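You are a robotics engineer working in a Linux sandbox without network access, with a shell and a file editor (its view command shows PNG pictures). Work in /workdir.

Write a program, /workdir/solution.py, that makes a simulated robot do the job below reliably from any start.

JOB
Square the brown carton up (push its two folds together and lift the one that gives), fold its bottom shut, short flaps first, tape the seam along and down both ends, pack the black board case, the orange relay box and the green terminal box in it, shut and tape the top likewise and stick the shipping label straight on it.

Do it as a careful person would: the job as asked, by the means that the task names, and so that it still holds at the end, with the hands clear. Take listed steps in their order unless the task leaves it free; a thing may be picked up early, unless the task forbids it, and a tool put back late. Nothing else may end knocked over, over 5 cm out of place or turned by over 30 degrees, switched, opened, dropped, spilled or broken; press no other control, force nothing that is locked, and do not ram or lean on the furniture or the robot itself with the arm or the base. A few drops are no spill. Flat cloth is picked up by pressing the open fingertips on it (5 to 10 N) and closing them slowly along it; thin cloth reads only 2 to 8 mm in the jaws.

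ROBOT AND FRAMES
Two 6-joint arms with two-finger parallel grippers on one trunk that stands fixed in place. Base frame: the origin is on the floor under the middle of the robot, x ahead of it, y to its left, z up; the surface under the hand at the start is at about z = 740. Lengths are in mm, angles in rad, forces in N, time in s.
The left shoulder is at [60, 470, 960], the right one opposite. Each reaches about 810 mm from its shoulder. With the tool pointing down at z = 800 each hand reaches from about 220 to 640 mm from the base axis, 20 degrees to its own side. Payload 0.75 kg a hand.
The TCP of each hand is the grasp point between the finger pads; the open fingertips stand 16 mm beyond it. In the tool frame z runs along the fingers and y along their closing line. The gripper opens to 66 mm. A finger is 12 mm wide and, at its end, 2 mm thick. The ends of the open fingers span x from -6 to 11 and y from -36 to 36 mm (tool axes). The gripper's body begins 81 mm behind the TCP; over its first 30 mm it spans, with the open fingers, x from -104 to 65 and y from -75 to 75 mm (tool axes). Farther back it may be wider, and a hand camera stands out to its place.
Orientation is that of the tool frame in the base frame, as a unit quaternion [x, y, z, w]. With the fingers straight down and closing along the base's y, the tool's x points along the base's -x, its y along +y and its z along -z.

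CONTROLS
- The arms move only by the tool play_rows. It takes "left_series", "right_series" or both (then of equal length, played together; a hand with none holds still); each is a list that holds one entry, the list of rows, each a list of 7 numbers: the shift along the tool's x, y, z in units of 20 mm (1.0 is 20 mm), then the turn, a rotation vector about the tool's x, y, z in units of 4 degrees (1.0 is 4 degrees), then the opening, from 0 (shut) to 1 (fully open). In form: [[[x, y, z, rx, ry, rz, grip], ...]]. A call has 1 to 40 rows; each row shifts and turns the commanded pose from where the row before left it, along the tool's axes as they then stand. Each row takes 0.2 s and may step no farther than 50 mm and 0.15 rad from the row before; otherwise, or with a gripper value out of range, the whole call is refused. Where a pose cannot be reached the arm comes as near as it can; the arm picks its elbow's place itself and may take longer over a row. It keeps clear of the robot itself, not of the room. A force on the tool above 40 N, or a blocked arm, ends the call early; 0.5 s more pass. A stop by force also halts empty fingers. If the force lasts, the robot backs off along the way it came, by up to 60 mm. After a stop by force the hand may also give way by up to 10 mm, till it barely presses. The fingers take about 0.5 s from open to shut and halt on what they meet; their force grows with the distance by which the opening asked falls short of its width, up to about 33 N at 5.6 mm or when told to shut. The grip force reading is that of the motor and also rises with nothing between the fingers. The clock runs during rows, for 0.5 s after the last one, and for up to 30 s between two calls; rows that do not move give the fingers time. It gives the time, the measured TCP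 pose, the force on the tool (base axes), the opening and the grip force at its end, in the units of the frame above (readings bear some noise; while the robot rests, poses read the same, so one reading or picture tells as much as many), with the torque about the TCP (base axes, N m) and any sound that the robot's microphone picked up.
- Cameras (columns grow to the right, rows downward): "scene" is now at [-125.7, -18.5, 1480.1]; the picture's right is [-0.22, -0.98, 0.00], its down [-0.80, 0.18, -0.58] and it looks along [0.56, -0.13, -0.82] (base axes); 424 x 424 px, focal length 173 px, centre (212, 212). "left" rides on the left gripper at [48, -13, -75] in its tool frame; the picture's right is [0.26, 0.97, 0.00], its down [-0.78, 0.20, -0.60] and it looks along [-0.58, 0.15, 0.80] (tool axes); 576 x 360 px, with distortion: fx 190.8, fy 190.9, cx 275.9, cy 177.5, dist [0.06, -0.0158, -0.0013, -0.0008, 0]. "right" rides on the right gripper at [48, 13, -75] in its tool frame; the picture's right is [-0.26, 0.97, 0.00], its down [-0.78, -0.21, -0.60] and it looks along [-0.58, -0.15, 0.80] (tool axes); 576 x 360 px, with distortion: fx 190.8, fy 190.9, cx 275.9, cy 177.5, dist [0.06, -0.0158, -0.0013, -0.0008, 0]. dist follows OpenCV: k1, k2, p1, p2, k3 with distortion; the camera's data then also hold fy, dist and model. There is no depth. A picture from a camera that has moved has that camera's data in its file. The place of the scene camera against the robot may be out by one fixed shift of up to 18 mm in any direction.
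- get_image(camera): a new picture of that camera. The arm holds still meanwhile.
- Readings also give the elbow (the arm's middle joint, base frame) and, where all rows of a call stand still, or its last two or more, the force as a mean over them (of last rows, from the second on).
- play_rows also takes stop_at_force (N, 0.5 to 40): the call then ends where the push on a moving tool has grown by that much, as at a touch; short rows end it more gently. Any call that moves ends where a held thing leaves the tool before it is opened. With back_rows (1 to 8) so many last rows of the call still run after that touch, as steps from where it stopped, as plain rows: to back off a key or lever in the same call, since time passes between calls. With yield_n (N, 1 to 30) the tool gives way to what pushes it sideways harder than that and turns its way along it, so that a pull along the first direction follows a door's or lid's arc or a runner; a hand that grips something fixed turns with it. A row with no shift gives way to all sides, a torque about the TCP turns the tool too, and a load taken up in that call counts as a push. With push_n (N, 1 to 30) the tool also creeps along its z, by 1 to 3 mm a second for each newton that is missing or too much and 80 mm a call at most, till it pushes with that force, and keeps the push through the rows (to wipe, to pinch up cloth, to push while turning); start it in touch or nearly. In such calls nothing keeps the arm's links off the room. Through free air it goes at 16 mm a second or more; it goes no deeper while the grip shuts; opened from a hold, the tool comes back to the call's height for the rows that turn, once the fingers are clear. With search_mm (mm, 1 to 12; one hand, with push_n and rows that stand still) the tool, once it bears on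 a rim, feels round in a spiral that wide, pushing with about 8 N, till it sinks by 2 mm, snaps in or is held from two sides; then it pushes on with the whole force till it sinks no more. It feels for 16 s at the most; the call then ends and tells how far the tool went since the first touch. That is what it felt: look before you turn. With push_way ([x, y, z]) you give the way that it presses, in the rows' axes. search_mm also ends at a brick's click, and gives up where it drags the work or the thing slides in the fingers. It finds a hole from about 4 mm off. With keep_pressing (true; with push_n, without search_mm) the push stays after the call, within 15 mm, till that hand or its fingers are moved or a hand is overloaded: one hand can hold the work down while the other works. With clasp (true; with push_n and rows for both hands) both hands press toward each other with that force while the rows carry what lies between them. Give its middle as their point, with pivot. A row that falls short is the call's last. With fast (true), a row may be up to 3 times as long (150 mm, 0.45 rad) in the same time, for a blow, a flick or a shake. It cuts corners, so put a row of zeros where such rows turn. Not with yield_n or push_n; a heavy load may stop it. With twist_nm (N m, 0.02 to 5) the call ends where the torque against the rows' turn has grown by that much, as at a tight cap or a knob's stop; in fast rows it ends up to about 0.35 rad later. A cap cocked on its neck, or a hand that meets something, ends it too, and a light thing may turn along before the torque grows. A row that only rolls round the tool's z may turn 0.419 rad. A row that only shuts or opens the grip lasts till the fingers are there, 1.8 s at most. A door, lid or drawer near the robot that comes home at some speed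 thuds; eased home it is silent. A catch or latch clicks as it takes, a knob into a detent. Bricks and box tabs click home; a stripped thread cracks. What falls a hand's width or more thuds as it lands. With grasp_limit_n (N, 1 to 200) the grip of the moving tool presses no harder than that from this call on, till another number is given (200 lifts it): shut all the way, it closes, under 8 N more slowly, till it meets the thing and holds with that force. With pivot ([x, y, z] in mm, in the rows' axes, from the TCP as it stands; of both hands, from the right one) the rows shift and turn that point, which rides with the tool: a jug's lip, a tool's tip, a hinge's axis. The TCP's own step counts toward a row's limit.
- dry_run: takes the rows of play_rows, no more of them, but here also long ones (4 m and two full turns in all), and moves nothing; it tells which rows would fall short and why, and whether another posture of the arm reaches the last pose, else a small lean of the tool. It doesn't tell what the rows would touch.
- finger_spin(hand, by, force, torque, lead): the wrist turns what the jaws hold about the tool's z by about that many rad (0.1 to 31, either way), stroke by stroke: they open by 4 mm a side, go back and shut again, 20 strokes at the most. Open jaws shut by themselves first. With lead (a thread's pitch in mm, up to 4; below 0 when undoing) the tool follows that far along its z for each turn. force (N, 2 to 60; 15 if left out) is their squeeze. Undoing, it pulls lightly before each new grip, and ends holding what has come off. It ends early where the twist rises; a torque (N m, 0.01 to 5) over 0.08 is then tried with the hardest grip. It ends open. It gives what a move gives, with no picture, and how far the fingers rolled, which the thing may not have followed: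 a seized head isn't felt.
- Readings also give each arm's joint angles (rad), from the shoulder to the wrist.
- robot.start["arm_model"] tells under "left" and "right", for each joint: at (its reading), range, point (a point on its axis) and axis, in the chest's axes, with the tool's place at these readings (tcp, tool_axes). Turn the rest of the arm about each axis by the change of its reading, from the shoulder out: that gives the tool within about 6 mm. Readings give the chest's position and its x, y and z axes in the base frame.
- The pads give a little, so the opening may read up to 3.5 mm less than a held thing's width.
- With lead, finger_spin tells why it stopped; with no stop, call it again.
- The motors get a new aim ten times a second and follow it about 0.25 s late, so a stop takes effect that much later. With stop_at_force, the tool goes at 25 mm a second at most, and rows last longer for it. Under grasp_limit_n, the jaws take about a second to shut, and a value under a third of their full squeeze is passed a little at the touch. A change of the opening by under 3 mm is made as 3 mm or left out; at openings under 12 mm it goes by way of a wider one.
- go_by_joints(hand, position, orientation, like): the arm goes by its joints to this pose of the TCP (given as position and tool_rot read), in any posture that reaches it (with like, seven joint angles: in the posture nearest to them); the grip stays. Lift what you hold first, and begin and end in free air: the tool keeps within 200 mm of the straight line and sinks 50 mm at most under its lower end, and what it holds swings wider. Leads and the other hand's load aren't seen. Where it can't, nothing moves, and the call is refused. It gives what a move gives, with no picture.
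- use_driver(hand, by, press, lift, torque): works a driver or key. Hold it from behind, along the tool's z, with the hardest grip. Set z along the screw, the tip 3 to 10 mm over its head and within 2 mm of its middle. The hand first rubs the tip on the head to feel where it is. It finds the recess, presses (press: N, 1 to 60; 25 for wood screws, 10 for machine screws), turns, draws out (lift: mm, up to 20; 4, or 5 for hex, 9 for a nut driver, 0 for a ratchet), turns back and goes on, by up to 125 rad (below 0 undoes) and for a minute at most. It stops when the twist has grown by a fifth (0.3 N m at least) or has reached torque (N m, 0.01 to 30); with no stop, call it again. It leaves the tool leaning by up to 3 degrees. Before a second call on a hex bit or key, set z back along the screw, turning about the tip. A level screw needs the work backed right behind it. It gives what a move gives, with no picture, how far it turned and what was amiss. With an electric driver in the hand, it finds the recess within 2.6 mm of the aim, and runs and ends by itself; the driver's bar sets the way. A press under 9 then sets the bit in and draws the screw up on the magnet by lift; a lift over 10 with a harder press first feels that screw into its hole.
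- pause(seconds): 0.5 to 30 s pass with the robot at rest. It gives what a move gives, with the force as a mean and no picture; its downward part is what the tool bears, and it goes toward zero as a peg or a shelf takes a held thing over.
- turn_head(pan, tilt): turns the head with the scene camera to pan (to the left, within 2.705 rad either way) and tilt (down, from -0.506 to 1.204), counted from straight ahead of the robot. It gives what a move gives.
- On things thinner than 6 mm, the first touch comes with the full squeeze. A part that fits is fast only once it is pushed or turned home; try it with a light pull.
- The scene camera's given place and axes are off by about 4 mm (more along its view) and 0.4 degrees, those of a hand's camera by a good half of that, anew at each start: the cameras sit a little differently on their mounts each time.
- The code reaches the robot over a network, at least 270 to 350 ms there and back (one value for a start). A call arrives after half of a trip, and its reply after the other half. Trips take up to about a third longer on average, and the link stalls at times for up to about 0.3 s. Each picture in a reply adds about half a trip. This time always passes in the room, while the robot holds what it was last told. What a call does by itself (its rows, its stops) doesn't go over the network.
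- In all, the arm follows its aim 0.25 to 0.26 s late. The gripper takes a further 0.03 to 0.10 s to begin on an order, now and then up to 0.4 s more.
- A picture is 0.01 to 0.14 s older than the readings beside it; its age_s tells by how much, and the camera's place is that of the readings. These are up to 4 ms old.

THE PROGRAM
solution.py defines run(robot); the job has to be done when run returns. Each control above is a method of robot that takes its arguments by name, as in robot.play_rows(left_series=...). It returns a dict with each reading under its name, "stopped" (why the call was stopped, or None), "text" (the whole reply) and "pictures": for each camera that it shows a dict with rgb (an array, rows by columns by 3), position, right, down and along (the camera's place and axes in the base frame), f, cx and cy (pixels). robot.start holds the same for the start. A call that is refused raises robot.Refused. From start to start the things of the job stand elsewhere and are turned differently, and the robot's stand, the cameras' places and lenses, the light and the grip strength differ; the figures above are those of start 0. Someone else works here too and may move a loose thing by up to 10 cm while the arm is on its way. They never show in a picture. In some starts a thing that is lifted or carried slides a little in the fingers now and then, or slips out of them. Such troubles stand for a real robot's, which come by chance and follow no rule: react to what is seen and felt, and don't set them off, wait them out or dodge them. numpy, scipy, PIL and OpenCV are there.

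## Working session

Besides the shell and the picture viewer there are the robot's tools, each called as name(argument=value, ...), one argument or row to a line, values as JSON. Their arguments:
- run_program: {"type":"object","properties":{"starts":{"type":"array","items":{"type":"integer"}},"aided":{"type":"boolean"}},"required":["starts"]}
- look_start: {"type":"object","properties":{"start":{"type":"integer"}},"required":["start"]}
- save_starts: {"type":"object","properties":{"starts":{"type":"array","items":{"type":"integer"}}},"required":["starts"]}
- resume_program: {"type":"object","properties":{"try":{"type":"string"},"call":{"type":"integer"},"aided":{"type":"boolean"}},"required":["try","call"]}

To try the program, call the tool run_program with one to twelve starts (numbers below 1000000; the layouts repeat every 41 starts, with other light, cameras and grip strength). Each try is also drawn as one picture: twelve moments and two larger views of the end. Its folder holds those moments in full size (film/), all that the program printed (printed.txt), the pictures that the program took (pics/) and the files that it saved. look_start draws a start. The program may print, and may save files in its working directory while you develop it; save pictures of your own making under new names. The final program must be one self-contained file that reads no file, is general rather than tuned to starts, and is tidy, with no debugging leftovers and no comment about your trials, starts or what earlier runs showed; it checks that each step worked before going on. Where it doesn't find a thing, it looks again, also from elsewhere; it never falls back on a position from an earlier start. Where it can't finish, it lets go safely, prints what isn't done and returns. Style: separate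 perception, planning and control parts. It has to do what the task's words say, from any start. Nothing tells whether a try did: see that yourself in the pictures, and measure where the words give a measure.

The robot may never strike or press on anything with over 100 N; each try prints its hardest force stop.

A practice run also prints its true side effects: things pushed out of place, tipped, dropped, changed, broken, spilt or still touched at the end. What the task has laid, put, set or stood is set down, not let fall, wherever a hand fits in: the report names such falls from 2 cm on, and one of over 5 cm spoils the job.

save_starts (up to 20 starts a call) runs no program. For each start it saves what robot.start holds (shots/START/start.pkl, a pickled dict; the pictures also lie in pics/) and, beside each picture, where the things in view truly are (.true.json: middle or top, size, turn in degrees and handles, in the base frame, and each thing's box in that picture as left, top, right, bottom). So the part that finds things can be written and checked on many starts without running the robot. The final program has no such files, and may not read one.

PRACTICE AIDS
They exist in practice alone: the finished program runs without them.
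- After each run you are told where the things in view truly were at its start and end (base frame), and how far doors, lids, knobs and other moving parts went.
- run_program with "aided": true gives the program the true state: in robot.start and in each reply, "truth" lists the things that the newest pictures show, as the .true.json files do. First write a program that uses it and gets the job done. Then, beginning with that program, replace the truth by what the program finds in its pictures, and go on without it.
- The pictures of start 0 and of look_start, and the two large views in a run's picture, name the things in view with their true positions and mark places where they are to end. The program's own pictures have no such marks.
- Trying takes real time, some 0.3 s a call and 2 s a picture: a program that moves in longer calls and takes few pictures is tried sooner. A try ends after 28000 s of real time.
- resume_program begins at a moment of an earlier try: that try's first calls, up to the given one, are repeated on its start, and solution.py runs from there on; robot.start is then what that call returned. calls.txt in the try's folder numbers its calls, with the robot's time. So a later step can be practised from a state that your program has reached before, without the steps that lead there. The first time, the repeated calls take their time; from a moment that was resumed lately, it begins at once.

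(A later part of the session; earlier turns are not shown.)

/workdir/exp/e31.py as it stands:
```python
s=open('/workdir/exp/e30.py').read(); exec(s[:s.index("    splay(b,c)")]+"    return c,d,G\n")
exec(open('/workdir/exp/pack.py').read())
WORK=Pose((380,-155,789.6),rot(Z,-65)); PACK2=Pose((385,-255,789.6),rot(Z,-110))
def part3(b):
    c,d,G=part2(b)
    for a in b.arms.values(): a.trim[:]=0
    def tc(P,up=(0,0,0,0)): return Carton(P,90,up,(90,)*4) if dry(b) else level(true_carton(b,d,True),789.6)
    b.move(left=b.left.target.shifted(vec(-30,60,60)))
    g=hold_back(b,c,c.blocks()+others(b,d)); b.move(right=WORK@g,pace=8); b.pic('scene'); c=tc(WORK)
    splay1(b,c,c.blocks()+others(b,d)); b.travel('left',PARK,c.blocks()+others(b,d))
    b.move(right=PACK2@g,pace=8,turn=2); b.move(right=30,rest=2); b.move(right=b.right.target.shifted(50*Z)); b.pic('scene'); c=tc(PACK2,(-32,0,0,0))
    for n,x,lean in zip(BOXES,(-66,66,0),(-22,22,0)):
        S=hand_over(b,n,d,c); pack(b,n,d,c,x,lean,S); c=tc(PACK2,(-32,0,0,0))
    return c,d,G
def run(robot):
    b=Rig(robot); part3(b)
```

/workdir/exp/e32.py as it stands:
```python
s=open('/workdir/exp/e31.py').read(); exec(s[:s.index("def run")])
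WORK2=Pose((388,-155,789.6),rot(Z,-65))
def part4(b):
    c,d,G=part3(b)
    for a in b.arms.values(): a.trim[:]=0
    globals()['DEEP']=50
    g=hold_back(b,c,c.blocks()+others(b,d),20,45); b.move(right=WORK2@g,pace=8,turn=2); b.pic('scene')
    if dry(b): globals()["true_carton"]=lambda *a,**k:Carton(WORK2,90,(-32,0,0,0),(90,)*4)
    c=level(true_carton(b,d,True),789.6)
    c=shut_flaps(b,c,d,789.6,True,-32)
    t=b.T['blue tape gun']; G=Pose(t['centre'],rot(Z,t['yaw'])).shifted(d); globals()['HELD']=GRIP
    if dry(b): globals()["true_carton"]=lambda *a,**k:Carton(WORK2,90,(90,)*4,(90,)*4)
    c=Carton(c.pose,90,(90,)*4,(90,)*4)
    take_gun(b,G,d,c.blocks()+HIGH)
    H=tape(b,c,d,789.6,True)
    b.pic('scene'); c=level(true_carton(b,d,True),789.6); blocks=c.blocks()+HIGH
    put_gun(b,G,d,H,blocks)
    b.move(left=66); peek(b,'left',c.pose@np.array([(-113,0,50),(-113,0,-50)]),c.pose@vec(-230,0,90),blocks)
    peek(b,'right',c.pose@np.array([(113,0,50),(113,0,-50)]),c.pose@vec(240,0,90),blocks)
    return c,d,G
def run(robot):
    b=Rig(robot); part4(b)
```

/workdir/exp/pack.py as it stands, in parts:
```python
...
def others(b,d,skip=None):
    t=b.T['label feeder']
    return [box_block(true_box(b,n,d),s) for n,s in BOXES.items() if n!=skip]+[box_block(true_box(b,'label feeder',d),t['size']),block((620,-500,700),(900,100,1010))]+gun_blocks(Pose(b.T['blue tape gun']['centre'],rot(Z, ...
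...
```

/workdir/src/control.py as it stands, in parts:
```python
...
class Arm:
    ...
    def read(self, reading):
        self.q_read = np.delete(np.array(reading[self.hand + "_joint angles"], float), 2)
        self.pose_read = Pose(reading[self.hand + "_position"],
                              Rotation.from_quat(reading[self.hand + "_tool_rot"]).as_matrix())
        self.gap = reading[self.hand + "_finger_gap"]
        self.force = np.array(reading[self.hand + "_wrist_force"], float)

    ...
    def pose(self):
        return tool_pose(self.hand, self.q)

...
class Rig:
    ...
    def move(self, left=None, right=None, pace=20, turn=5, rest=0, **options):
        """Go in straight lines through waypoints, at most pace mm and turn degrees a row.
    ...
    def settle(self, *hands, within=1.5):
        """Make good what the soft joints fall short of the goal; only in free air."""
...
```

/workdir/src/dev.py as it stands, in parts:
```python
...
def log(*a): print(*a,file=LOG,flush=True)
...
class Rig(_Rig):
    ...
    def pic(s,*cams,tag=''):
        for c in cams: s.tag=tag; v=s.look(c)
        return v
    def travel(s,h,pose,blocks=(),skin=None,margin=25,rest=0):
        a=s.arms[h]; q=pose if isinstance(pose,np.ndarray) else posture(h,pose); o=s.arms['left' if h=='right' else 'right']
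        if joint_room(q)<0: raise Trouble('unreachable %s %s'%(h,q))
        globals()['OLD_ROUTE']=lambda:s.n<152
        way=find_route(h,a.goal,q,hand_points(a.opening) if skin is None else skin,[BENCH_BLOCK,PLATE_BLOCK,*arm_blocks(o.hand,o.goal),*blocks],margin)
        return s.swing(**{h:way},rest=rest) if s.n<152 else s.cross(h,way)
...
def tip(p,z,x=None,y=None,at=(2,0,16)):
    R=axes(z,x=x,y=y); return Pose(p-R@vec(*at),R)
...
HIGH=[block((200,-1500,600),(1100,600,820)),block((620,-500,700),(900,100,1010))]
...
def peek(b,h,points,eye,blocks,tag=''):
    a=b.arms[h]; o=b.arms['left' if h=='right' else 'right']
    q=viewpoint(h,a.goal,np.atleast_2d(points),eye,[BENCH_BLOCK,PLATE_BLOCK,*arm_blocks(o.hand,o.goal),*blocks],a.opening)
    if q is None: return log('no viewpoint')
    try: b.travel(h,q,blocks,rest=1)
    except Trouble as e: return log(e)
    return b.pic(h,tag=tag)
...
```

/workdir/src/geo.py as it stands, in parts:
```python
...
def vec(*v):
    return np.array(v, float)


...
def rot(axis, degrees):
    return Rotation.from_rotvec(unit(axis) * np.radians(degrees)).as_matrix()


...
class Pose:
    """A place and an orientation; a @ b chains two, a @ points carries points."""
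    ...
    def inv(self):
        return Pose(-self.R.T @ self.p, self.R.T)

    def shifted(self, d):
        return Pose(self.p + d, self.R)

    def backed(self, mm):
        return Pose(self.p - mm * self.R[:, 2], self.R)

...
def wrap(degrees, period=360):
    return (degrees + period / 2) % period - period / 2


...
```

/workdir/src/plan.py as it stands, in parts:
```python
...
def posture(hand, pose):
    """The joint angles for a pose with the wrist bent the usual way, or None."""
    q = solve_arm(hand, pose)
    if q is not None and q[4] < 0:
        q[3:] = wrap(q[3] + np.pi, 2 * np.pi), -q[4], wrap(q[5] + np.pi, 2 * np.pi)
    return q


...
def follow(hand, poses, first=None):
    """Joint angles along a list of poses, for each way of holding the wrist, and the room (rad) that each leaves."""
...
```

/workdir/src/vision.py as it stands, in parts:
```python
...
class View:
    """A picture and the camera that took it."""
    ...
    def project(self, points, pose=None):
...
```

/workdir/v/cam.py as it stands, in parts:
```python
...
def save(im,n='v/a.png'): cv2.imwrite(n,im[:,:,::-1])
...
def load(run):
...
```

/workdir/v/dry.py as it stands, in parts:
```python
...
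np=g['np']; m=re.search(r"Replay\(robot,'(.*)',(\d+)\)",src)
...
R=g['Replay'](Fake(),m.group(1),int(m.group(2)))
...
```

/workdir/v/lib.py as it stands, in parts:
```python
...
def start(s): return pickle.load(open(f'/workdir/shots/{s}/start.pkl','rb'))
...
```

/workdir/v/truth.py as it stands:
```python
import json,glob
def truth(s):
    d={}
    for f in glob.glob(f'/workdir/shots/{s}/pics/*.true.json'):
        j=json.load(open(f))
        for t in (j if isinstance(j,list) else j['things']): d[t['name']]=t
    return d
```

View /workdir/v/a.png

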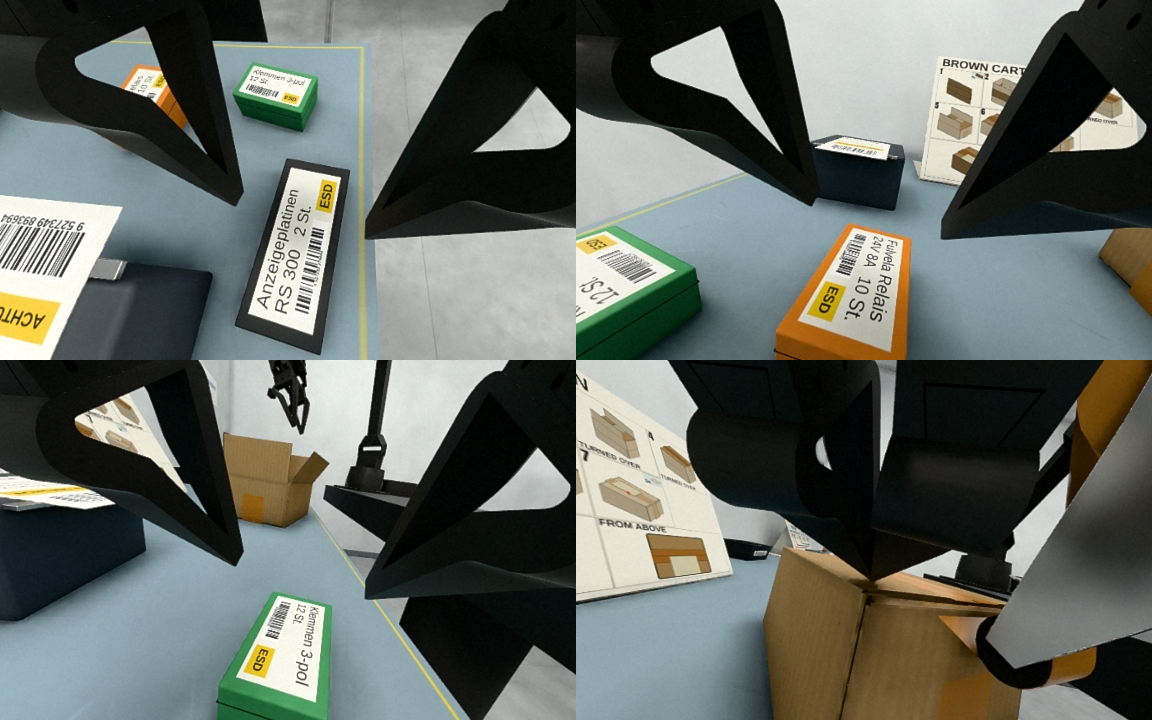

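```bash
cd /workdir && cat > exp/lab.py <<'E'
def label_grip(pitch,side,depth=14):
    """label frame: x along it, away from the held end"""
    z=vec(np.cos(np.radians(pitch)),0,-np.sin(np.radians(pitch)))
    return tip(vec(-57+depth,0,0),z,x=side*Y)
def true_label(b,d): t=b.T['shipping label']; return Pose(vec(*t['centre'])+d,rot(Z,t['yaw']+90))
def take_label(b,c,d):
    L=true_label(b,d); blocks=c.blocks()+others(b,d)[3:]; T=c.pose@Pose(49.6*Z); best=None
    for side in (1,-1):
        g=label_grip(15,side); way=[(L@g).backed(50),L@g,(L@g).shifted(40*Z),(T@g).shifted(60*Z),T@label_grip(25,side)]
        room,path=follow('left',way); log(side,room,*[np.degrees(q).round() for q in (path[0],path[-1]) if q is not None])
        if best is None or room>best[0]: best=(room,side,path)
    _,side,path=best; g=label_grip(15,side)
    b.move(left=24); b.travel('left',path[0],blocks,margin=20); b.settle('left'); b.pic('left')
    b.move(left=(L@g).backed(20),pace=8); b.settle('left'); b.pic('left'); b.move(left=L@g,pace=6); b.move(left=0,rest=3); b.pic('left'); log(b.T['shipping label'])
    b.move(left=(L@g).shifted(-40*L.R[:,0]+10*Z),pace=5); b.pic('left'); log(b.T['shipping label'])
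    b.move(left=(L@g).shifted(-100*L.R[:,0]+50*Z),pace=8); b.pic('left','scene'); log(b.T['shipping label'])
    b.move(left=[(L@g).shifted(-100*L.R[:,0]+100*Z),(T@g).shifted(60*Z)],pace=12,turn=3); b.settle('left'); b.pic('left','right','scene'); log(b.T['shipping label'])
    return side
E
cat > exp/e33.py <<'E'
s=open('/workdir/exp/e32.py').read(); exec(s[:s.index("def run")])
exec(open('/workdir/exp/lab.py').read())
def part5(b):
    c,d,G=part4(b)
    for a in b.arms.values(): a.trim[:]=0
    blocks=c.blocks()+HIGH; b.move(right=66)
    peek(b,'right',np.array([(760,-130,790),(760,-290,790),(760,-290,850),(760,-130,850)]),vec(600,-230,900),blocks)
    peek(b,'right',c.pose@np.array([(-60,0,50),(60,0,50),(-100,0,110)]),c.pose@vec(50,170,130),blocks)
    side=take_label(b,c,d)
    return c,d,side
def run(robot):
    b=Rig(robot); part5(b)
E
./mk exp/e33.py 055_start17 419 && timeout 280 python3 v/dry.py 1 2>&1 | grep -v "^{" | cut -c1-110 | tail -70
```

```text
23:08:13
Traceback (most recent call last):
  File "/workdir/v/dry.py", line 4, in <module>
    exec(compile(src,'solution.py','exec'),g)
    ~~~~^^^^^^^^^^^^^^^^^^^^^^^^^^^^^^^^^^^^^
  File "solution.py", line 951, in <module>
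    s=open('/workdir/exp/e32.py').read(); exec(s[:s.index("def run")])
                                          ~~~~^^^^^^^^^^^^^^^^^^^^^^^^
  File "<string>", line 1
    s=open('/workdir/exp/e31.py').read(); exec(s[:s.index("
                                                          ^
SyntaxError: unterminated string literal (detected at line 1)
```

```bash
cd /workdir && sed -i 's/s.index("def run")/s.rindex("def run")/' exp/e33.py && ./mk exp/e33.py 055_start17 419 && timeout 280 python3 v/dry.py 1 2>&1 | grep -v "^{" | cut -c1-110 | tail -70
```

```text
23:08:19
#419 pic right 
#420 R(451 -324 901) e(0 0 0)0 F(-11 -5 -0) g44.2   
#421 R(548 -255 970) e(0 0 0)0 F(-11 -5 -0) g44.2   
#422 pic right 
#423 R(449 -127 909) e(0 0 0)0 F(-11 -5 -0) g44.2   
#424 R(449 -127 909) e(0 0 0)0 F(-11 -5 -0) g44.2   
#425 pic right 
1 0.22450001303230874 [  64.   42.  107.   75.  -64. -121.] [ 62.  43.  90.   0. -19. -90.]
-1 0.2245151473111631 [ 64.  42. 108.  75. -64.  60.] [ 62.  43.  90.  -1. -19.  91.]
#426 L(294 -8 901) e(0 0 0)0 F(4 -6 -6)   
#427 L(361 26 851) e(0 0 0)0 F(4 -6 -6)   
#428 L(414 76 836) e(0 0 0)0 F(4 -6 -6)   
#429 L(427 115 832) e(0 0 0)0 F(4 -6 -6)   
#430 pic left 
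#431 L(456 115 824) e(0 0 0)0 F(4 -6 -6)   
#432 pic left 
#433 L(475 115 819) e(0 0 0)0 F(4 -6 -6)   
#434 L(475 115 819) e(0 0 0)0 F(4 -6 -6)   
#435 pic left 
#436 L(435 115 829) e(0 0 0)0 F(4 -6 -6)   
#437 pic left 
#438 L(375 115 869) e(0 0 0)0 F(4 -6 -6)   
#439 pic left 
#440 pic scene 
#441 L(367 -99 903) e(0 0 0)0 F(4 -6 -6)   
#442 pic left 
#443 pic right 
#444 pic scene 
```

```bash
cd /workdir && sed -i 's/c.pose@vec(50,170,130)/c.pose@vec(190,130,150)/' exp/e33.py && ./mk exp/e33.py 055_start17 419 && timeout 280 python3 v/dry.py 1 2>&1 | grep -v "^{" | cut -c1-110 | grep "R("
```

```text
23:08:35
#420 R(451 -324 901) e(0 0 0)0 F(-11 -5 -0) g44.2   
#421 R(548 -255 970) e(0 0 0)0 F(-11 -5 -0) g44.2   
#423 R(481 -241 909) e(0 0 0)0 F(-11 -5 -0) g44.2   
#424 R(481 -241 909) e(0 0 0)0 F(-11 -5 -0) g44.2   
```

resume_program(
  try="055_start17",
  call=419,
  aided=true,
)

```text
start 17: the program ran to its end; ended at 1093 s after 28 calls; force stops 0; side effects: sp label is still touched; sp label does not stay where it was left; picture: runs/056_start17/film.png
truly, at the start (base frame, mm): brown carton middle [425.0, -135.0, 742.0], turned -90.0 degrees; black board case middle [479.0, 236.0, 753.0], turned 173.0 degrees; brown carton inside top [383.0, -135.0, 818.0], turned -90.0 degrees; orange relay box middle [367.0, 69.0, 757.0], turned 174.0 degrees; green terminal box middle [341.0, 196.0, 755.0], turned 75.0 degrees; shipping label middle [535.0, 110.0, 815.0], turned -90.0 degrees; brown carton back bottom flap middle [339.0, -285.0, 751.0], turned to 0.0 degrees (shut 90.0, open 0.0); brown carton front bottom flap middle [339.0, -135.0, 742.0], turned to 0.0 degrees (shut 90.0, open 0.0); brown carton back wall middle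 [425.0, -285.0, 751.0], turned to 178.0 degrees (shut 90.0, open 0.0); brown carton left bottom flap middle [343.0, -100.0, 748.0], turned to 0.0 degrees (shut 90.0, open 0.0); brown carton left wall middle [425.0, -100.0, 748.0], turned to 2.0 degrees (shut 90.0, open 0.0); brown carton back top flap middle [511.0, -285.0, 751.0], turned to 0.0 degrees (shut 90.0, open 0.0); brown carton front top flap middle [511.0, -135.0, 742.0], turned to 0.0 degrees (shut 90.0, open 0.0); brown carton left top flap middle [507.0, -100.0, 748.0], turned to 0.0 degrees (shut 90.0, open 0.0); label feeder middle [561.0, 110.0, 777.0], turned -90.0 degrees; blue tape gun middle [449.0, -533.0, 769.0], turned 5.0 degrees
truly, at the end (base frame, mm): brown carton middle [462.0, -118.0, 790.0], turned -62.0 degrees; shipping label middle [392.0, -147.0, 877.0], turned -152.0 degrees; brown carton left top flap middle [360.0, -89.0, 834.0], turned to 89.9 degrees (shut 90.0, open 0.0); brown carton front top flap middle [429.0, -136.0, 838.0], turned to 90.2 degrees (shut 90.0, open 0.0); brown carton right top flap middle [429.0, -219.0, 834.0], turned to 89.9 degrees (shut 90.0, open 0.0); brown carton back top flap middle [361.0, -173.0, 838.0], turned to 89.9 degrees (shut 90.0, open 0.0); brown carton left wall middle [342.0, -56.0, 790.0], turned to 89.8 degrees (shut 90.0, open 0.0); brown carton right wall middle [447.0, -253.0, 790.0], turned to 89.8 degrees (shut 90.0, open 0.0); brown carton back wall middle [327.0, -191.0, 790.0], turned to 90.2 degrees (shut 90.0, open 0.0); brown carton right bottom flap middle [429.0, -219.0, 745.0], turned to 89.7 degrees (shut 90.0, open 0.0); carton leaflet middle [774.0, -210.0, 873.0], turned -90.0 degrees; label feeder middle [561.0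, 110.0, 777.0], turned -90.0 degrees; blue tape gun middle [459.0, -542.0, 769.0], turned 6.0 degrees
truly, parts that move: brown carton back bottom flap turns from 90 (shut) to 0 (open) degrees: 0 at the start, 0 to 90.1 on the way, 90 at the end; brown carton front bottom flap turns from 90 (shut) to 0 (open) degrees: 0 at the start, 0 to 90 on the way, 90 at the end; brown carton back wall turns from 90 (shut) to 0 (open) degrees: 178 at the start, 90.1 to 178 on the way, 90.2 at the end; brown carton left bottom flap turns from 90 (shut) to 0 (open) degrees: 0 at the start, 0 to 89.7 on the way, 89.7 at the end; brown carton left wall turns from 90 (shut) to 0 (open) degrees: 2 at the start, 2 to 89.9 on the way, 89.8 at the end; brown carton back top flap turns from 90 (shut) to 0 (open) degrees: 0 at the start, -32.3 to 90.3 on the way, 89.9 at the end; brown carton front top flap turns from 90 (shut) to 0 (open) degrees: 0 at the start, -0.3 to 90.3 on the way, 90.2 at the end; brown carton left top flap turns from 90 (shut) to 0 (open) degrees: 0 at the start, 0 to 99.7 on the way, 89.9 at the end
```

```bash
cd /workdir && ./lg 420 | cut -c1-150 && python3 v/show.py last 3 0.75 -11:
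```

```text
23:17:35
runs/056_start17
#420 R(451 -324 896) e(-0 0 -4)1 F(4 1 -1) 
#421 R(549 -257 971) e(1 -1 1)0 F(6 7 -5) 
#422 pic right 
#423 R(458 -271 884) e(-24 -30 -25)44 F(-10 -4 0) 
#424 R(481 -240 909) e(-1 0 0)0 F(-10 -2 0) 
#425 pic right 
1 0.22450001303230874 [ 64. 42. 107. 75. -64. -121.] [ 62. 43. 90. 0. -19. -90.]
-1 0.2245151473111631 [ 64. 42. 108. 75. -64. 60.] [ 62. 43. 90. -1. -19. 91.]
#426 L(292 -6 902) e(-1 2 1)1 F(-2 3 -2) g24.1 
#427 L(362 26 851) e(1 0 -0)0 F(-5 6 2) g24.1 
#428 L(414 76 836) e(0 0 0)0 F(-4 7 4) g24.1 
#429 L(427 114 832) e(0 -1 0)0 F(0 -1 4) g24.1 
#430 pic left 
#431 L(455 114 824) e(-1 -1 -0)0 F(-4 7 5) g24.1 
#432 pic left 
#433 L(474 115 818) e(-1 0 -1)0 F(-5 7 6) g24.1 
#434 L(475 114 821) e(-0 -0 2)1 F(-9 8 9) 
#435 pic left 
{'name': 'shipping label', 'centre': [535.0, 110.0, 819.0], 'size': [76.0, 114.0, 0.0], 'yaw': -90.0, 'tilt': 0, 'foot_top_z': [815.0, 823.0]}
#436 L(436 114 830) e(1 -1 1)0 F(6 -8 -9) 
#437 pic left 
{'name': 'shipping label', 'centre': [497.0, 111.0, 823.0], 'size': [76.0, 114.0, 0.0], 'yaw': -90.0, 'tilt': 8, 'foot_top_z': [815.0, 831.0]}
#438 L(375 115 870) e(0 0 0)0 F(4 -7 -7) 
#439 pic left 
#440 pic scene 
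{'name': 'shipping label', 'centre': [430.0, 112.0, 846.0], 'size': [76.0, 114.0, 0.0], 'yaw': -90.0, 'tilt': 30, 'foot_top_z': [820.0, 871.0]}
#441 L(366 -100 902) e(-1 -1 -1)0 F(-6 10 3) 
#442 L(369 -99 907) e(1 0 3)0 F(3 -2 -8) 
#443 L(369 -99 904) e(1 0 1)0 F(-4 8 2) 
#444 L(367 -99 903) e(-1 -0 -0)0 F(-0 -3 4) 
#445 pic left 
#446 pic right 
#447 pic scene 
{'name': 'shipping label', 'centre': [392.0, -147.0, 877.0], 'size': [76.0, 114.0, 0.0], 'yaw': -152.0, 'tilt': 30, 'foot_top_z': [852.0, 903.0]}
last 74
```

View /workdir/v/a.png

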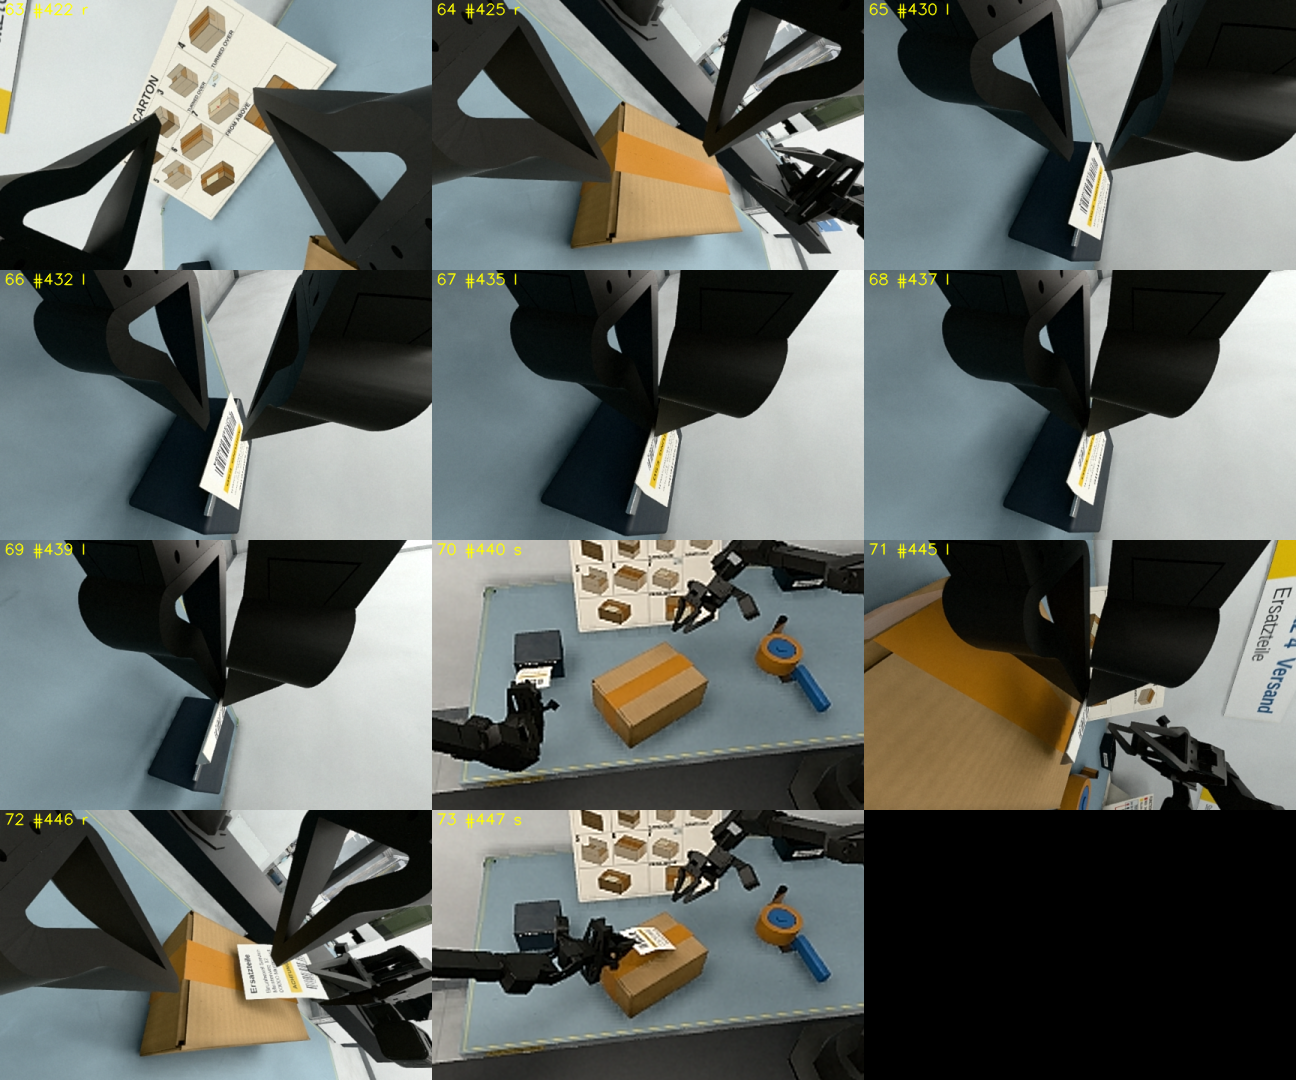

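```bash
cd /workdir && cat > /tmp/z.py <<'E'
import sys; sys.path.insert(0,'/workdir/v')
from cam import load
import cv2,numpy as np
ims=[]
for run,n,box,rotdeg in (('056',422,(200,20,460,280),-60),('055',392,(380,120,576,316),180)):
  for r in load(run):
    if r['n']==n:
        i=r['pic']['rgb']; i=cv2.imdecode(np.frombuffer(i,np.uint8),1) if isinstance(i,bytes) else i
        if n==422 and r['pic']['down'][2]>-.3: i=i[::-1,::-1]
        i=np.ascontiguousarray(i[box[1]:box[3],box[0]:box[2]]); i=cv2.resize(i,(700,700),interpolation=cv2.INTER_CUBIC)
        ims.append(cv2.warpAffine(i,cv2.getRotationMatrix2D((350,350),rotdeg,1),(700,700)))
cv2.imwrite('/workdir/v/a.png',np.hstack(ims)[:,:,::-1])
E
python3 /tmp/z.py
```

```text
(no output)
```

View /workdir/v/a.png

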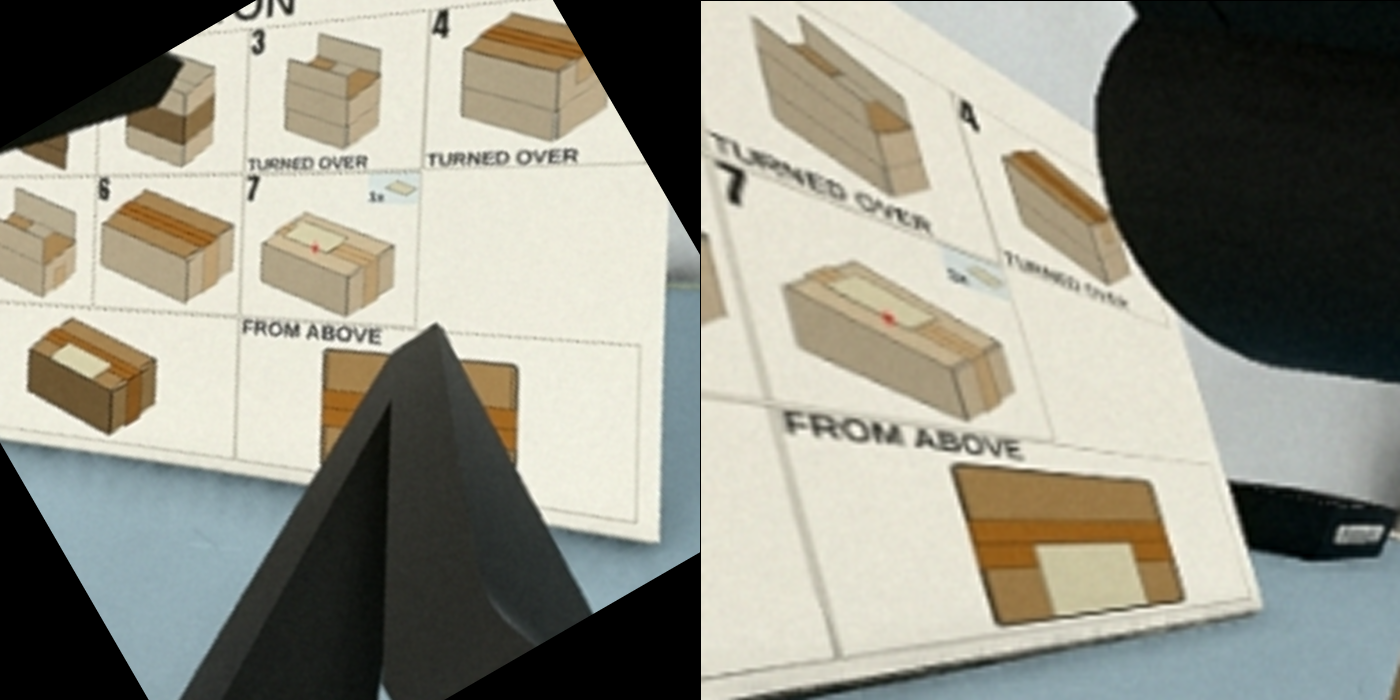

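```bash
cd /workdir && cat >> exp/lab.py <<'E'
def lay_label(b,c,d,side):
    T=c.pose@Pose((0,30,49.6)); u=T.R[:,0]; n=T.R[:,1]
    def show(): t=b.T['shipping label']; log('   label',T.inv()@(vec(*t['centre'])+d),wrap(t['yaw']+90-np.degrees(np.arctan2(u[1],u[0]))),t['tilt'],t['foot_top_z'])
    L=lambda s,z,p:(T@label_grip(p,side)).shifted(s*u+z*Z)
    def W(s,z,op,N=0): return tip(T@vec(s,0,z),-Z*np.cos(np.radians(35))-u*np.sin(np.radians(35)),x=u),op,-N*Z
    room,path=follow('right',[W(95,50,50)[0],W(50,0,50)[0],W(-55,0,50)[0]],posture('right',W(95,50,50)[0])); log(room,np.degrees(path[0]),np.degrees(path[-1]))
    b.move(right=50); b.travel('right',path[0],c.blocks()+HIGH,margin=15); b.settle('right')
    b.move(left=L(14,66,15),pace=8); b.settle('left'); b.pic('right'); show()
    for w in ((13,48,15),(7,30,18),(2,15,21),(0,3,23)): b.move(left=L(*w),pace=5); b.pic('right'); show()
    b.move(right=[W(40,20,50),W(40,0,50),W(40,0,50,6)],pace=6); show(); b.move(right=W(0,0,50,6),pace=6); b.pic('right'); show()
    b.move(left=(L(0,9,23),12),rest=2); b.pic('right'); show(); b.move(left=L(-35,11,23),pace=4); b.pic('right','left'); show(); b.move(left=L(-80,60,23)); show()
    b.move(right=W(-53,0,50,6),pace=6); b.pic('right'); show()
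    for op in (66,36,10):
        b.move(right=[W(-53,12,op),W(0,12,op),W(0,0,op,6),W(53,0,op,6),W(-53,0,op,6)],pace=8); show()
    b.move(right=[W(-53,12,10),W(80,70,66)]); b.pic('right','scene'); show()
E
cat > exp/e34.py <<'E'
s=open('/workdir/exp/e33.py').read(); exec(s[:s.rindex("def run")])
def run(robot):
    b=Rig(robot); c,d,side=part5(b); lay_label(b,c,d,side)
E
./mk exp/e34.py 056_start17 447 && timeout 280 python3 v/dry.py 1 2>&1 | grep -v "^{\|label\|pic" | cut -c1-70 | tail -70
```

```text
23:18:28
0.6130125892235259 [  17.    31.4   81.8   35.2   77.3 -112.3] [  35. 
#448 R(481 -241 909) e(0 0 0)0 F(-2 -1 -0)   
#449 R(468 -228 903) e(0 0 0)0 F(-2 -1 -0)   
#450 L(400 -97 909) e(0 0 0)0 F(-0 -3 4)   
#452 L(400 -96 891) e(0 0 0)0 F(-0 -3 4)   
#454 L(397 -91 874) e(0 0 0)0 F(-0 -3 4)   
#456 L(395 -87 860) e(0 0 0)0 F(-0 -3 4)   
#458 L(394 -85 848) e(0 0 0)0 F(-0 -3 4)   
#460 R(442 -179 853) e(0 0 0)0 F(-2 -1 -0)   
#461 R(423 -144 853) e(0 0 0)0 F(-2 -1 -0)   
#463 L(394 -85 854) e(0 0 0)0 F(-0 -3 4)   
#465 L(378 -55 856) e(0 0 0)0 F(-0 -3 4)   
#468 L(356 -15 905) e(0 0 0)0 F(-0 -3 4)   
#469 R(398 -97 853) e(0 0 0)0 F(-2 -1 -0)   
#471 R(398 -97 853) e(0 0 0)0 F(-2 -1 -0)   
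#472 R(398 -97 853) e(0 0 0)0 F(-2 -1 -0)   
#473 R(398 -97 853) e(0 0 0)0 F(-2 -1 -0)   
#474 R(461 -214 923) e(0 0 0)0 F(-2 -1 -0)   
```

resume_program(
  try="056_start17",
  call=447,
  aided=true,
)

```text
start 17: the program ran to its end; ended at 1178 s after 32 calls; force stops 0; side effects: none; picture: runs/057_start17/film.png
truly, at the start (base frame, mm): brown carton middle [425.0, -135.0, 742.0], turned -90.0 degrees; black board case middle [479.0, 236.0, 753.0], turned 173.0 degrees; brown carton inside top [383.0, -135.0, 818.0], turned -90.0 degrees; orange relay box middle [367.0, 69.0, 757.0], turned 174.0 degrees; green terminal box middle [341.0, 196.0, 755.0], turned 75.0 degrees; shipping label middle [535.0, 110.0, 815.0], turned -90.0 degrees; brown carton back bottom flap middle [339.0, -285.0, 751.0], turned to 0.0 degrees (shut 90.0, open 0.0); brown carton front bottom flap middle [339.0, -135.0, 742.0], turned to 0.0 degrees (shut 90.0, open 0.0); brown carton back wall middle [425.0, -285.0, 751.0], turned to 178.0 degrees (shut 90.0, open 0.0); brown carton left bottom flap middle [343.0, -100.0, 748.0], turned to 0.0 degrees (shut 90.0, open 0.0); brown carton left wall middle [425.0, -100.0, 748.0], turned to 2.0 degrees (shut 90.0, open 0.0); brown carton back top flap middle [511.0, -285.0, 751.0], turned to 0.0 degrees (shut 90.0, open 0.0); brown carton front top flap middle [511.0, -135.0, 742.0], turned to 0.0 degrees (shut 90.0, open 0.0); brown carton left top flap middle [507.0, -100.0, 748.0], turned to 0.0 degrees (shut 90.0, open 0.0); label feeder middle [561.0, 110.0, 777.0], turned -90.0 degrees; blue tape gun middle [449.0, -533.0, 769.0], turned 5.0 degrees
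truly, at the end (base frame, mm): brown carton middle [391.0, 33.0, 790.0], turned -54.0 degrees; shipping label middle [354.0, 7.0, 840.0], turned -144.0 degrees; brown carton front top flap middle [360.0, 10.0, 838.0], turned to 90.1 degrees (shut 90.0, open 0.0); brown carton right top flap middle [372.0, -72.0, 834.0], turned to 89.8 degrees (shut 90.0, open 0.0); brown carton back top flap middle [298.0, -35.0, 838.0], turned to 89.9 degrees (shut 90.0, open 0.0); brown carton left top flap middle [285.0, 47.0, 834.0], turned to 89.8 degrees (shut 90.0, open 0.0); brown carton right wall middle [395.0, -103.0, 790.0], turned to 89.8 degrees (shut 90.0, open 0.0); brown carton back wall middle [267.0, -58.0, 790.0], turned to 90.2 degrees (shut 90.0, open 0.0); brown carton left wall middle [263.0, 78.0, 790.0], turned to 89.8 degrees (shut 90.0, open 0.0); label feeder middle [561.0, 110.0, 777.0], turned -90.0 degrees; carton leaflet middle [774.0, -210.0, 873.0], turned -90.0 degrees; blue tape gun middle [459.0, -542.0, 769.0], turned 6.0 degrees
truly, parts that move: brown carton back bottom flap turns from 90 (shut) to 0 (open) degrees: 0 at the start, 0 to 0 on the way, 0 at the end; brown carton front bottom flap turns from 90 (shut) to 0 (open) degrees: 0 at the start, 0 to 0 on the way, 0 at the end; brown carton back wall turns from 90 (shut) to 0 (open) degrees: 178 at the start, 90.2 to 178 on the way, 90.2 at the end; brown carton left bottom flap turns from 90 (shut) to 0 (open) degrees: 0 at the start, 0 to 0 on the way, 0 at the end; brown carton left wall turns from 90 (shut) to 0 (open) degrees: 2 at the start, 2 to 89.8 on the way, 89.8 at the end; brown carton back top flap turns from 90 (shut) to 0 (open) degrees: 0 at the start, 0 to 90 on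 the way, 89.9 at the end; brown carton front top flap turns from 90 (shut) to 0 (open) degrees: 0 at the start, 0 to 90.2 on the way, 90.1 at the end; brown carton left top flap turns from 90 (shut) to 0 (open) degrees: 0 at the start, 0 to 89.9 on the way, 89.8 at the end
```

```bash
cd /workdir && ./lg 448 | grep -v pic | cut -c1-130 && python3 v/show.py last 4 0.55 -12:
```

```text
23:22:46
runs/057_start17
#448 R(482 -240 908) e(1 0 -1)0 F(-0 0 0) g50.0 
#449 R(468 -227 906) e(1 0 2)0 F(1 0 -4) g50.0 
#450 R(467 -228 902) e(-1 0 -2)0 F(0 1 5) g50.0 
#451 R(467 -228 904) e(-1 0 0)0 F(-10 -2 -0) g50.0 
#452 L(399 -98 907) e(-2 -0 -2)0 F(-6 10 3) 
#453 L(401 -98 911) e(0 -1 1)1 F(1 -3 -6) 
 label [ 7.9 2.5 47.8] -0.10626982080185599 30 [862.0, 912.0]
#455 L(402 -96 894) e(2 -0 2)1 F(-1 1 3) 
 label [ 7.5 3.9 30.8] -0.10626982080185599 30 [844.0, 895.0]
#457 L(397 -90 874) e(0 1 -0)0 F(1 -2 2) 
 label [ 3.9 1.3 17.8] -0.10626982080185599 19 [840.0, 875.0]
#459 L(395 -87 862) e(0 -0 2)1 F(0 -2 2) 
 label [ 0.8 1.8 11.8] -0.10626982080185599 10 [840.0, 862.0]
#461 L(395 -86 854) e(1 -1 5)1 F(-7 11 7) 
 label [-0.1 2.3 7.8] -0.10626982080185599 1 [840.0, 855.0]
#463 R(442 -180 856) e(0 -1 3)1 F(-5 -5 16) g50.7 
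 label [0.4 3.2 7.8] -0.10626982080185599 0 [840.0, 855.0]
#464 R(422 -143 858) e(-1 0 4)1 F(1 0 3) g50.0 
 label [0.4 3.2 7.8] -0.10626982080185599 0 [840.0, 855.0]
#466 L(396 -86 859) e(2 -1 5)1 F(5 -9 -8) g12.2 
 label [0.4 3.2 7.8] -0.10626982080185599 0 [840.0, 854.0]
#468 L(379 -55 858) e(1 -0 1)1 F(7 -11 -7) g12.2 
 label [-1. 2.8 0.8] -0.10626982080185599 0 [840.0, 841.0]
#471 L(357 -15 907) e(1 -1 1)0 F(6 -9 -7) g12.2 
 label [-1. 2.8 0.8] -0.10626982080185599 0 [840.0, 841.0]
#472 R(411 -106 857) e(12 -8 4)2 F(-3 -8 12) g50.0 
 label [-38.4 9.2 0.8] 0.893730179198144 0 [840.0, 841.0]
#474 R(411 -107 857) e(13 -10 3)2 F(-6 -12 15) 
 label [-82.7 9. 0.8] 1.893730179198144 0 [840.0, 841.0]
#475 R(410 -105 856) e(12 -8 3)2 F(-2 -7 11) g36.0 
 label [-129.2 11.1 0.8] 4.893730179198144 0 [840.0, 841.0]
#476 R(402 -104 848) e(4 -7 -5)1 F(-5 -8 4) g9.9 
 label [-160.9 11.1 0.8] 7.893730179198144 0 [840.0, 841.0]
#477 R(460 -214 924) e(-1 1 1)0 F(2 1 -6) 
 label [-161.4 10.2 0.8] 7.893730179198144 0 [840.0, 841.0]
last 86
```

View /workdir/v/a.png

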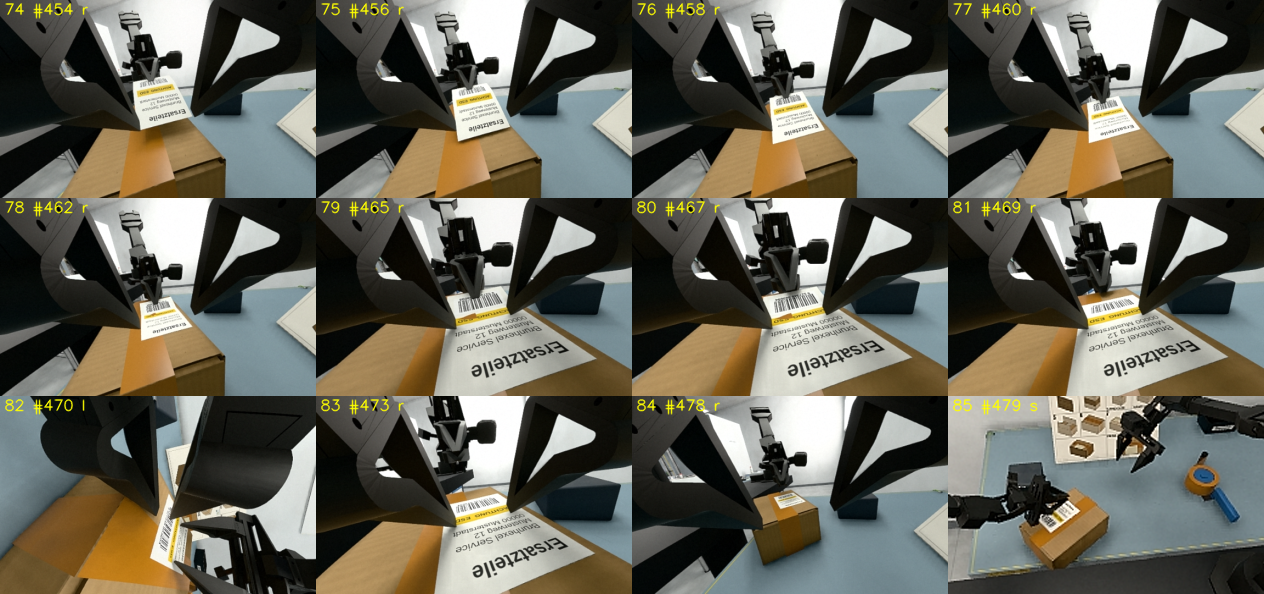

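```bash
cd /workdir && cat v/lay.py v/lib.py v/cam.py; timeout 200 python3 v/lay.py
```

```text
from lib import *
W=330; ims=[]
names=['black board case','orange relay box','green terminal box']
for s in range(40):
    T=truth(s); im=np.full((200,W,3),255,np.uint8); k=.27
    px=lambda p:(int((400-p[1])*k),int((860-p[0])*k))
    def rect(c,size,yaw,col,off=(0,0)):
        P=Pose((*c[:2],0),rot(Z,yaw)); cv2.fillPoly(im,[np.array([px(P@vec(off[0]+a*size[0]/2,off[1]+b*size[1]/2,0)) for a,b in((1,1),(1,-1),(-1,-1),(-1,1))])],col)
    for h in HANDS: cv2.circle(im,px(SHOULDER[h]),int(580*k),(200,200,200),1)
    if 'brown carton' in T: t=T['brown carton']; rect(t['centre'],(370,248),t['yaw'],(90,140,190),(75,0))
    o=''
    for n,c in zip(names,((0,0,0),(0,120,255),(0,160,0))):
        if n in T: t=T[n]; rect(t['centre'],t['size'],t['yaw'],c); o+=' %d/%d'%tuple(np.hypot(*(vec(*t['centre'])-SHOULDER[h])[:2]) for h in HANDS)
    if 'label feeder' in T: t=T['label feeder']; rect(t['centre'],t['size'],t['yaw'],(150,150,150)); o+=' F%d'%np.hypot(*(vec(*t['centre'])-SHOULDER['left'])[:2])
    if 'blue tape gun' in T: t=T['blue tape gun']; rect(t['centre'],(125,22),t['yaw'],(255,0,0),(-94,-17)); rect(t['centre'],(112,112),t['yaw'],(255,120,0),(33,9)); rect(t['centre'],(60,30),t['yaw'],(255,120,0),(120,-45))
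    cv2.line(im,px((230,0)),px((700,0)),(0,0,255),1); cv2.line(im,px((230,400)),px((230,-800)),(0,0,255),1)
    cv2.putText(im,str(s)+o,(2,12),0,.4,(0,0,0),1); cv2.rectangle(im,(0,0),(W-1,199),(0,0,0)); ims.append(im)
cv2.imwrite('a.png',np.vstack([np.hstack(ims[i:i+5]) for i in range(0,40,5)]))
import sys; sys.path.insert(0,'/workdir/v')
from cam import load,save
from truth import truth
import pickle,glob,time
for _f in open('/workdir/src/ORDER').read().split(): exec(compile(open('/workdir/src/%s.py'%_f).read(),_f,'exec'))
np.set_printoptions(precision=2,suppress=True,linewidth=200)
def view_of(r,zero=None,mount=None):
    arm=None
    if r['cam']!='scene':
        arm=Arm(r['cam'],r['last'])
        if zero is None and 'cal' in r: zero,mount=r['cal'][0],Pose(*r['cal'][1:])
        if zero is not None: arm.calibrate(zero,mount)
    return View(r['pic'],arm)
def start(s): return pickle.load(open(f'/workdir/shots/{s}/start.pkl','rb'))
__all__=[k for k in list(globals()) if not k.startswith('__')]
import sys; sys.path.insert(0,'/workdir/src')
from geo import *
import pickle
np.set_printoptions(precision=1,suppress=True,linewidth=200)
def campose(p): return Pose(p['position'],np.column_stack([p['right'],p['down'],p['along']]))
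def K(p): return np.array([[p['f'],0,p['cx']],[0,p.get('fy',p['f']),p['cy']],[0,0,1.]])
def proj(p,P,C=None):
    C=C or campose(p); c=C.inv()@np.asarray(P,float).reshape(-1,3)
    return cv2.projectPoints(c,np.zeros(3),np.zeros(3),K(p),np.array(p.get('dist',np.zeros(5)),float))[0].reshape(-1,2)
def ortho(p,F,xr,yr,s,C=None):
    """resample picture on the plane z=0 of frame F; x to the right, y up"""
    xs=np.arange(xr[0],xr[1],1/s); ys=np.arange(yr[1],yr[0],-1/s); gx,gy=np.meshgrid(xs,ys)
    uv=proj(p,F@np.stack([gx,gy,0*gx],-1).reshape(-1,3),C).reshape(*gx.shape,2).astype(np.float32)
    return cv2.remap(p['rgb'],uv[...,0],uv[...,1],cv2.INTER_CUBIC)
def grid(im,xr,yr,s,st=20):
    im=im.copy(); o=im.copy()
    for x in range(-1000,1000,st):
        if xr[0]<=x<xr[1]: cv2.line(o,(int((x-xr[0])*s),0),(int((x-xr[0])*s),im.shape[0]),(255,0,0),1); cv2.putText(im,str(x),(int((x-xr[0])*s)+2,12),0,.4,(255,0,255),1)
        if yr[0]<x<=yr[1]: cv2.line(o,(0,int((yr[1]-x)*s)),(im.shape[1],int((yr[1]-x)*s)),(255,0,0),1); cv2.putText(im,str(x),(2,int((yr[1]-x)*s)-2),0,.4,(255,0,255),1)
    return cv2.addWeighted(im,.7,o,.3,0)
def save(im,n='v/a.png'): cv2.imwrite(n,im[:,:,::-1])
import glob
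def load(run):
    d=sorted(glob.glob('/workdir/runs/*'),key=lambda s:int(s.split('/')[-1].split('_')[0]))[-1] if run=='last' else sorted(glob.glob(f'/workdir/runs/{run}*'))[-1]
    out=[]
    try: return pickle.load(open(d+'/rec.pkl','rb'))
    except FileNotFoundError: f=open(d+'/recs.pkl','rb')
    try:
        while 1: out.append(pickle.load(f))
    except EOFError: return out
```

View /workdir/v/a.png

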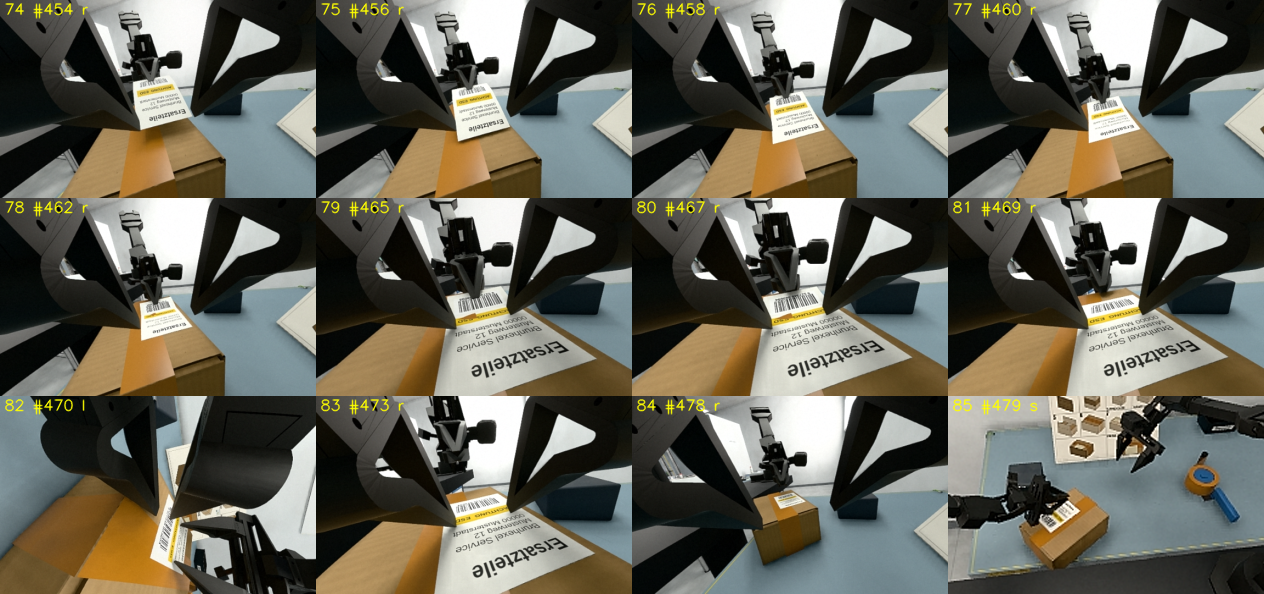

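```bash
cd /workdir && rm -f a.png && cat > v/lay2.py <<'E'
from lib import *
ims=[]; k=.24
for s in range(40):
    v=View(start(s)['pictures']['scene']); T=truth(s)
    x,y=np.meshgrid(np.arange(880,180,-1/k),np.arange(450,-800,-1/k),indexing='ij'); uv=v.project(np.stack([x,y,0*x+740],-1)).astype(np.float32)
    im=cv2.remap(np.asarray(start(s)['pictures']['scene']['rgb']),uv[...,0],uv[...,1],cv2.INTER_LINEAR)
    px=lambda p:(int((450-p[1])*k),int((880-p[0])*k))
    P=Pose((385,-155,0),rot(Z,-65)); cv2.polylines(im,[np.array([px(P@vec(a*113,b*78,0)) for a,b in((1,1),(1,-1),(-1,-1),(-1,1))])],True,(255,0,0))
    cv2.putText(im,str(s),(2,12),0,.45,(255,255,0),1); ims.append(im)
save(np.vstack([np.hstack(ims[i:i+5]) for i in range(0,40,5)]),'/workdir/v/a.png')
E
timeout 200 python3 v/lay2.py
```

```text
(no output)
```

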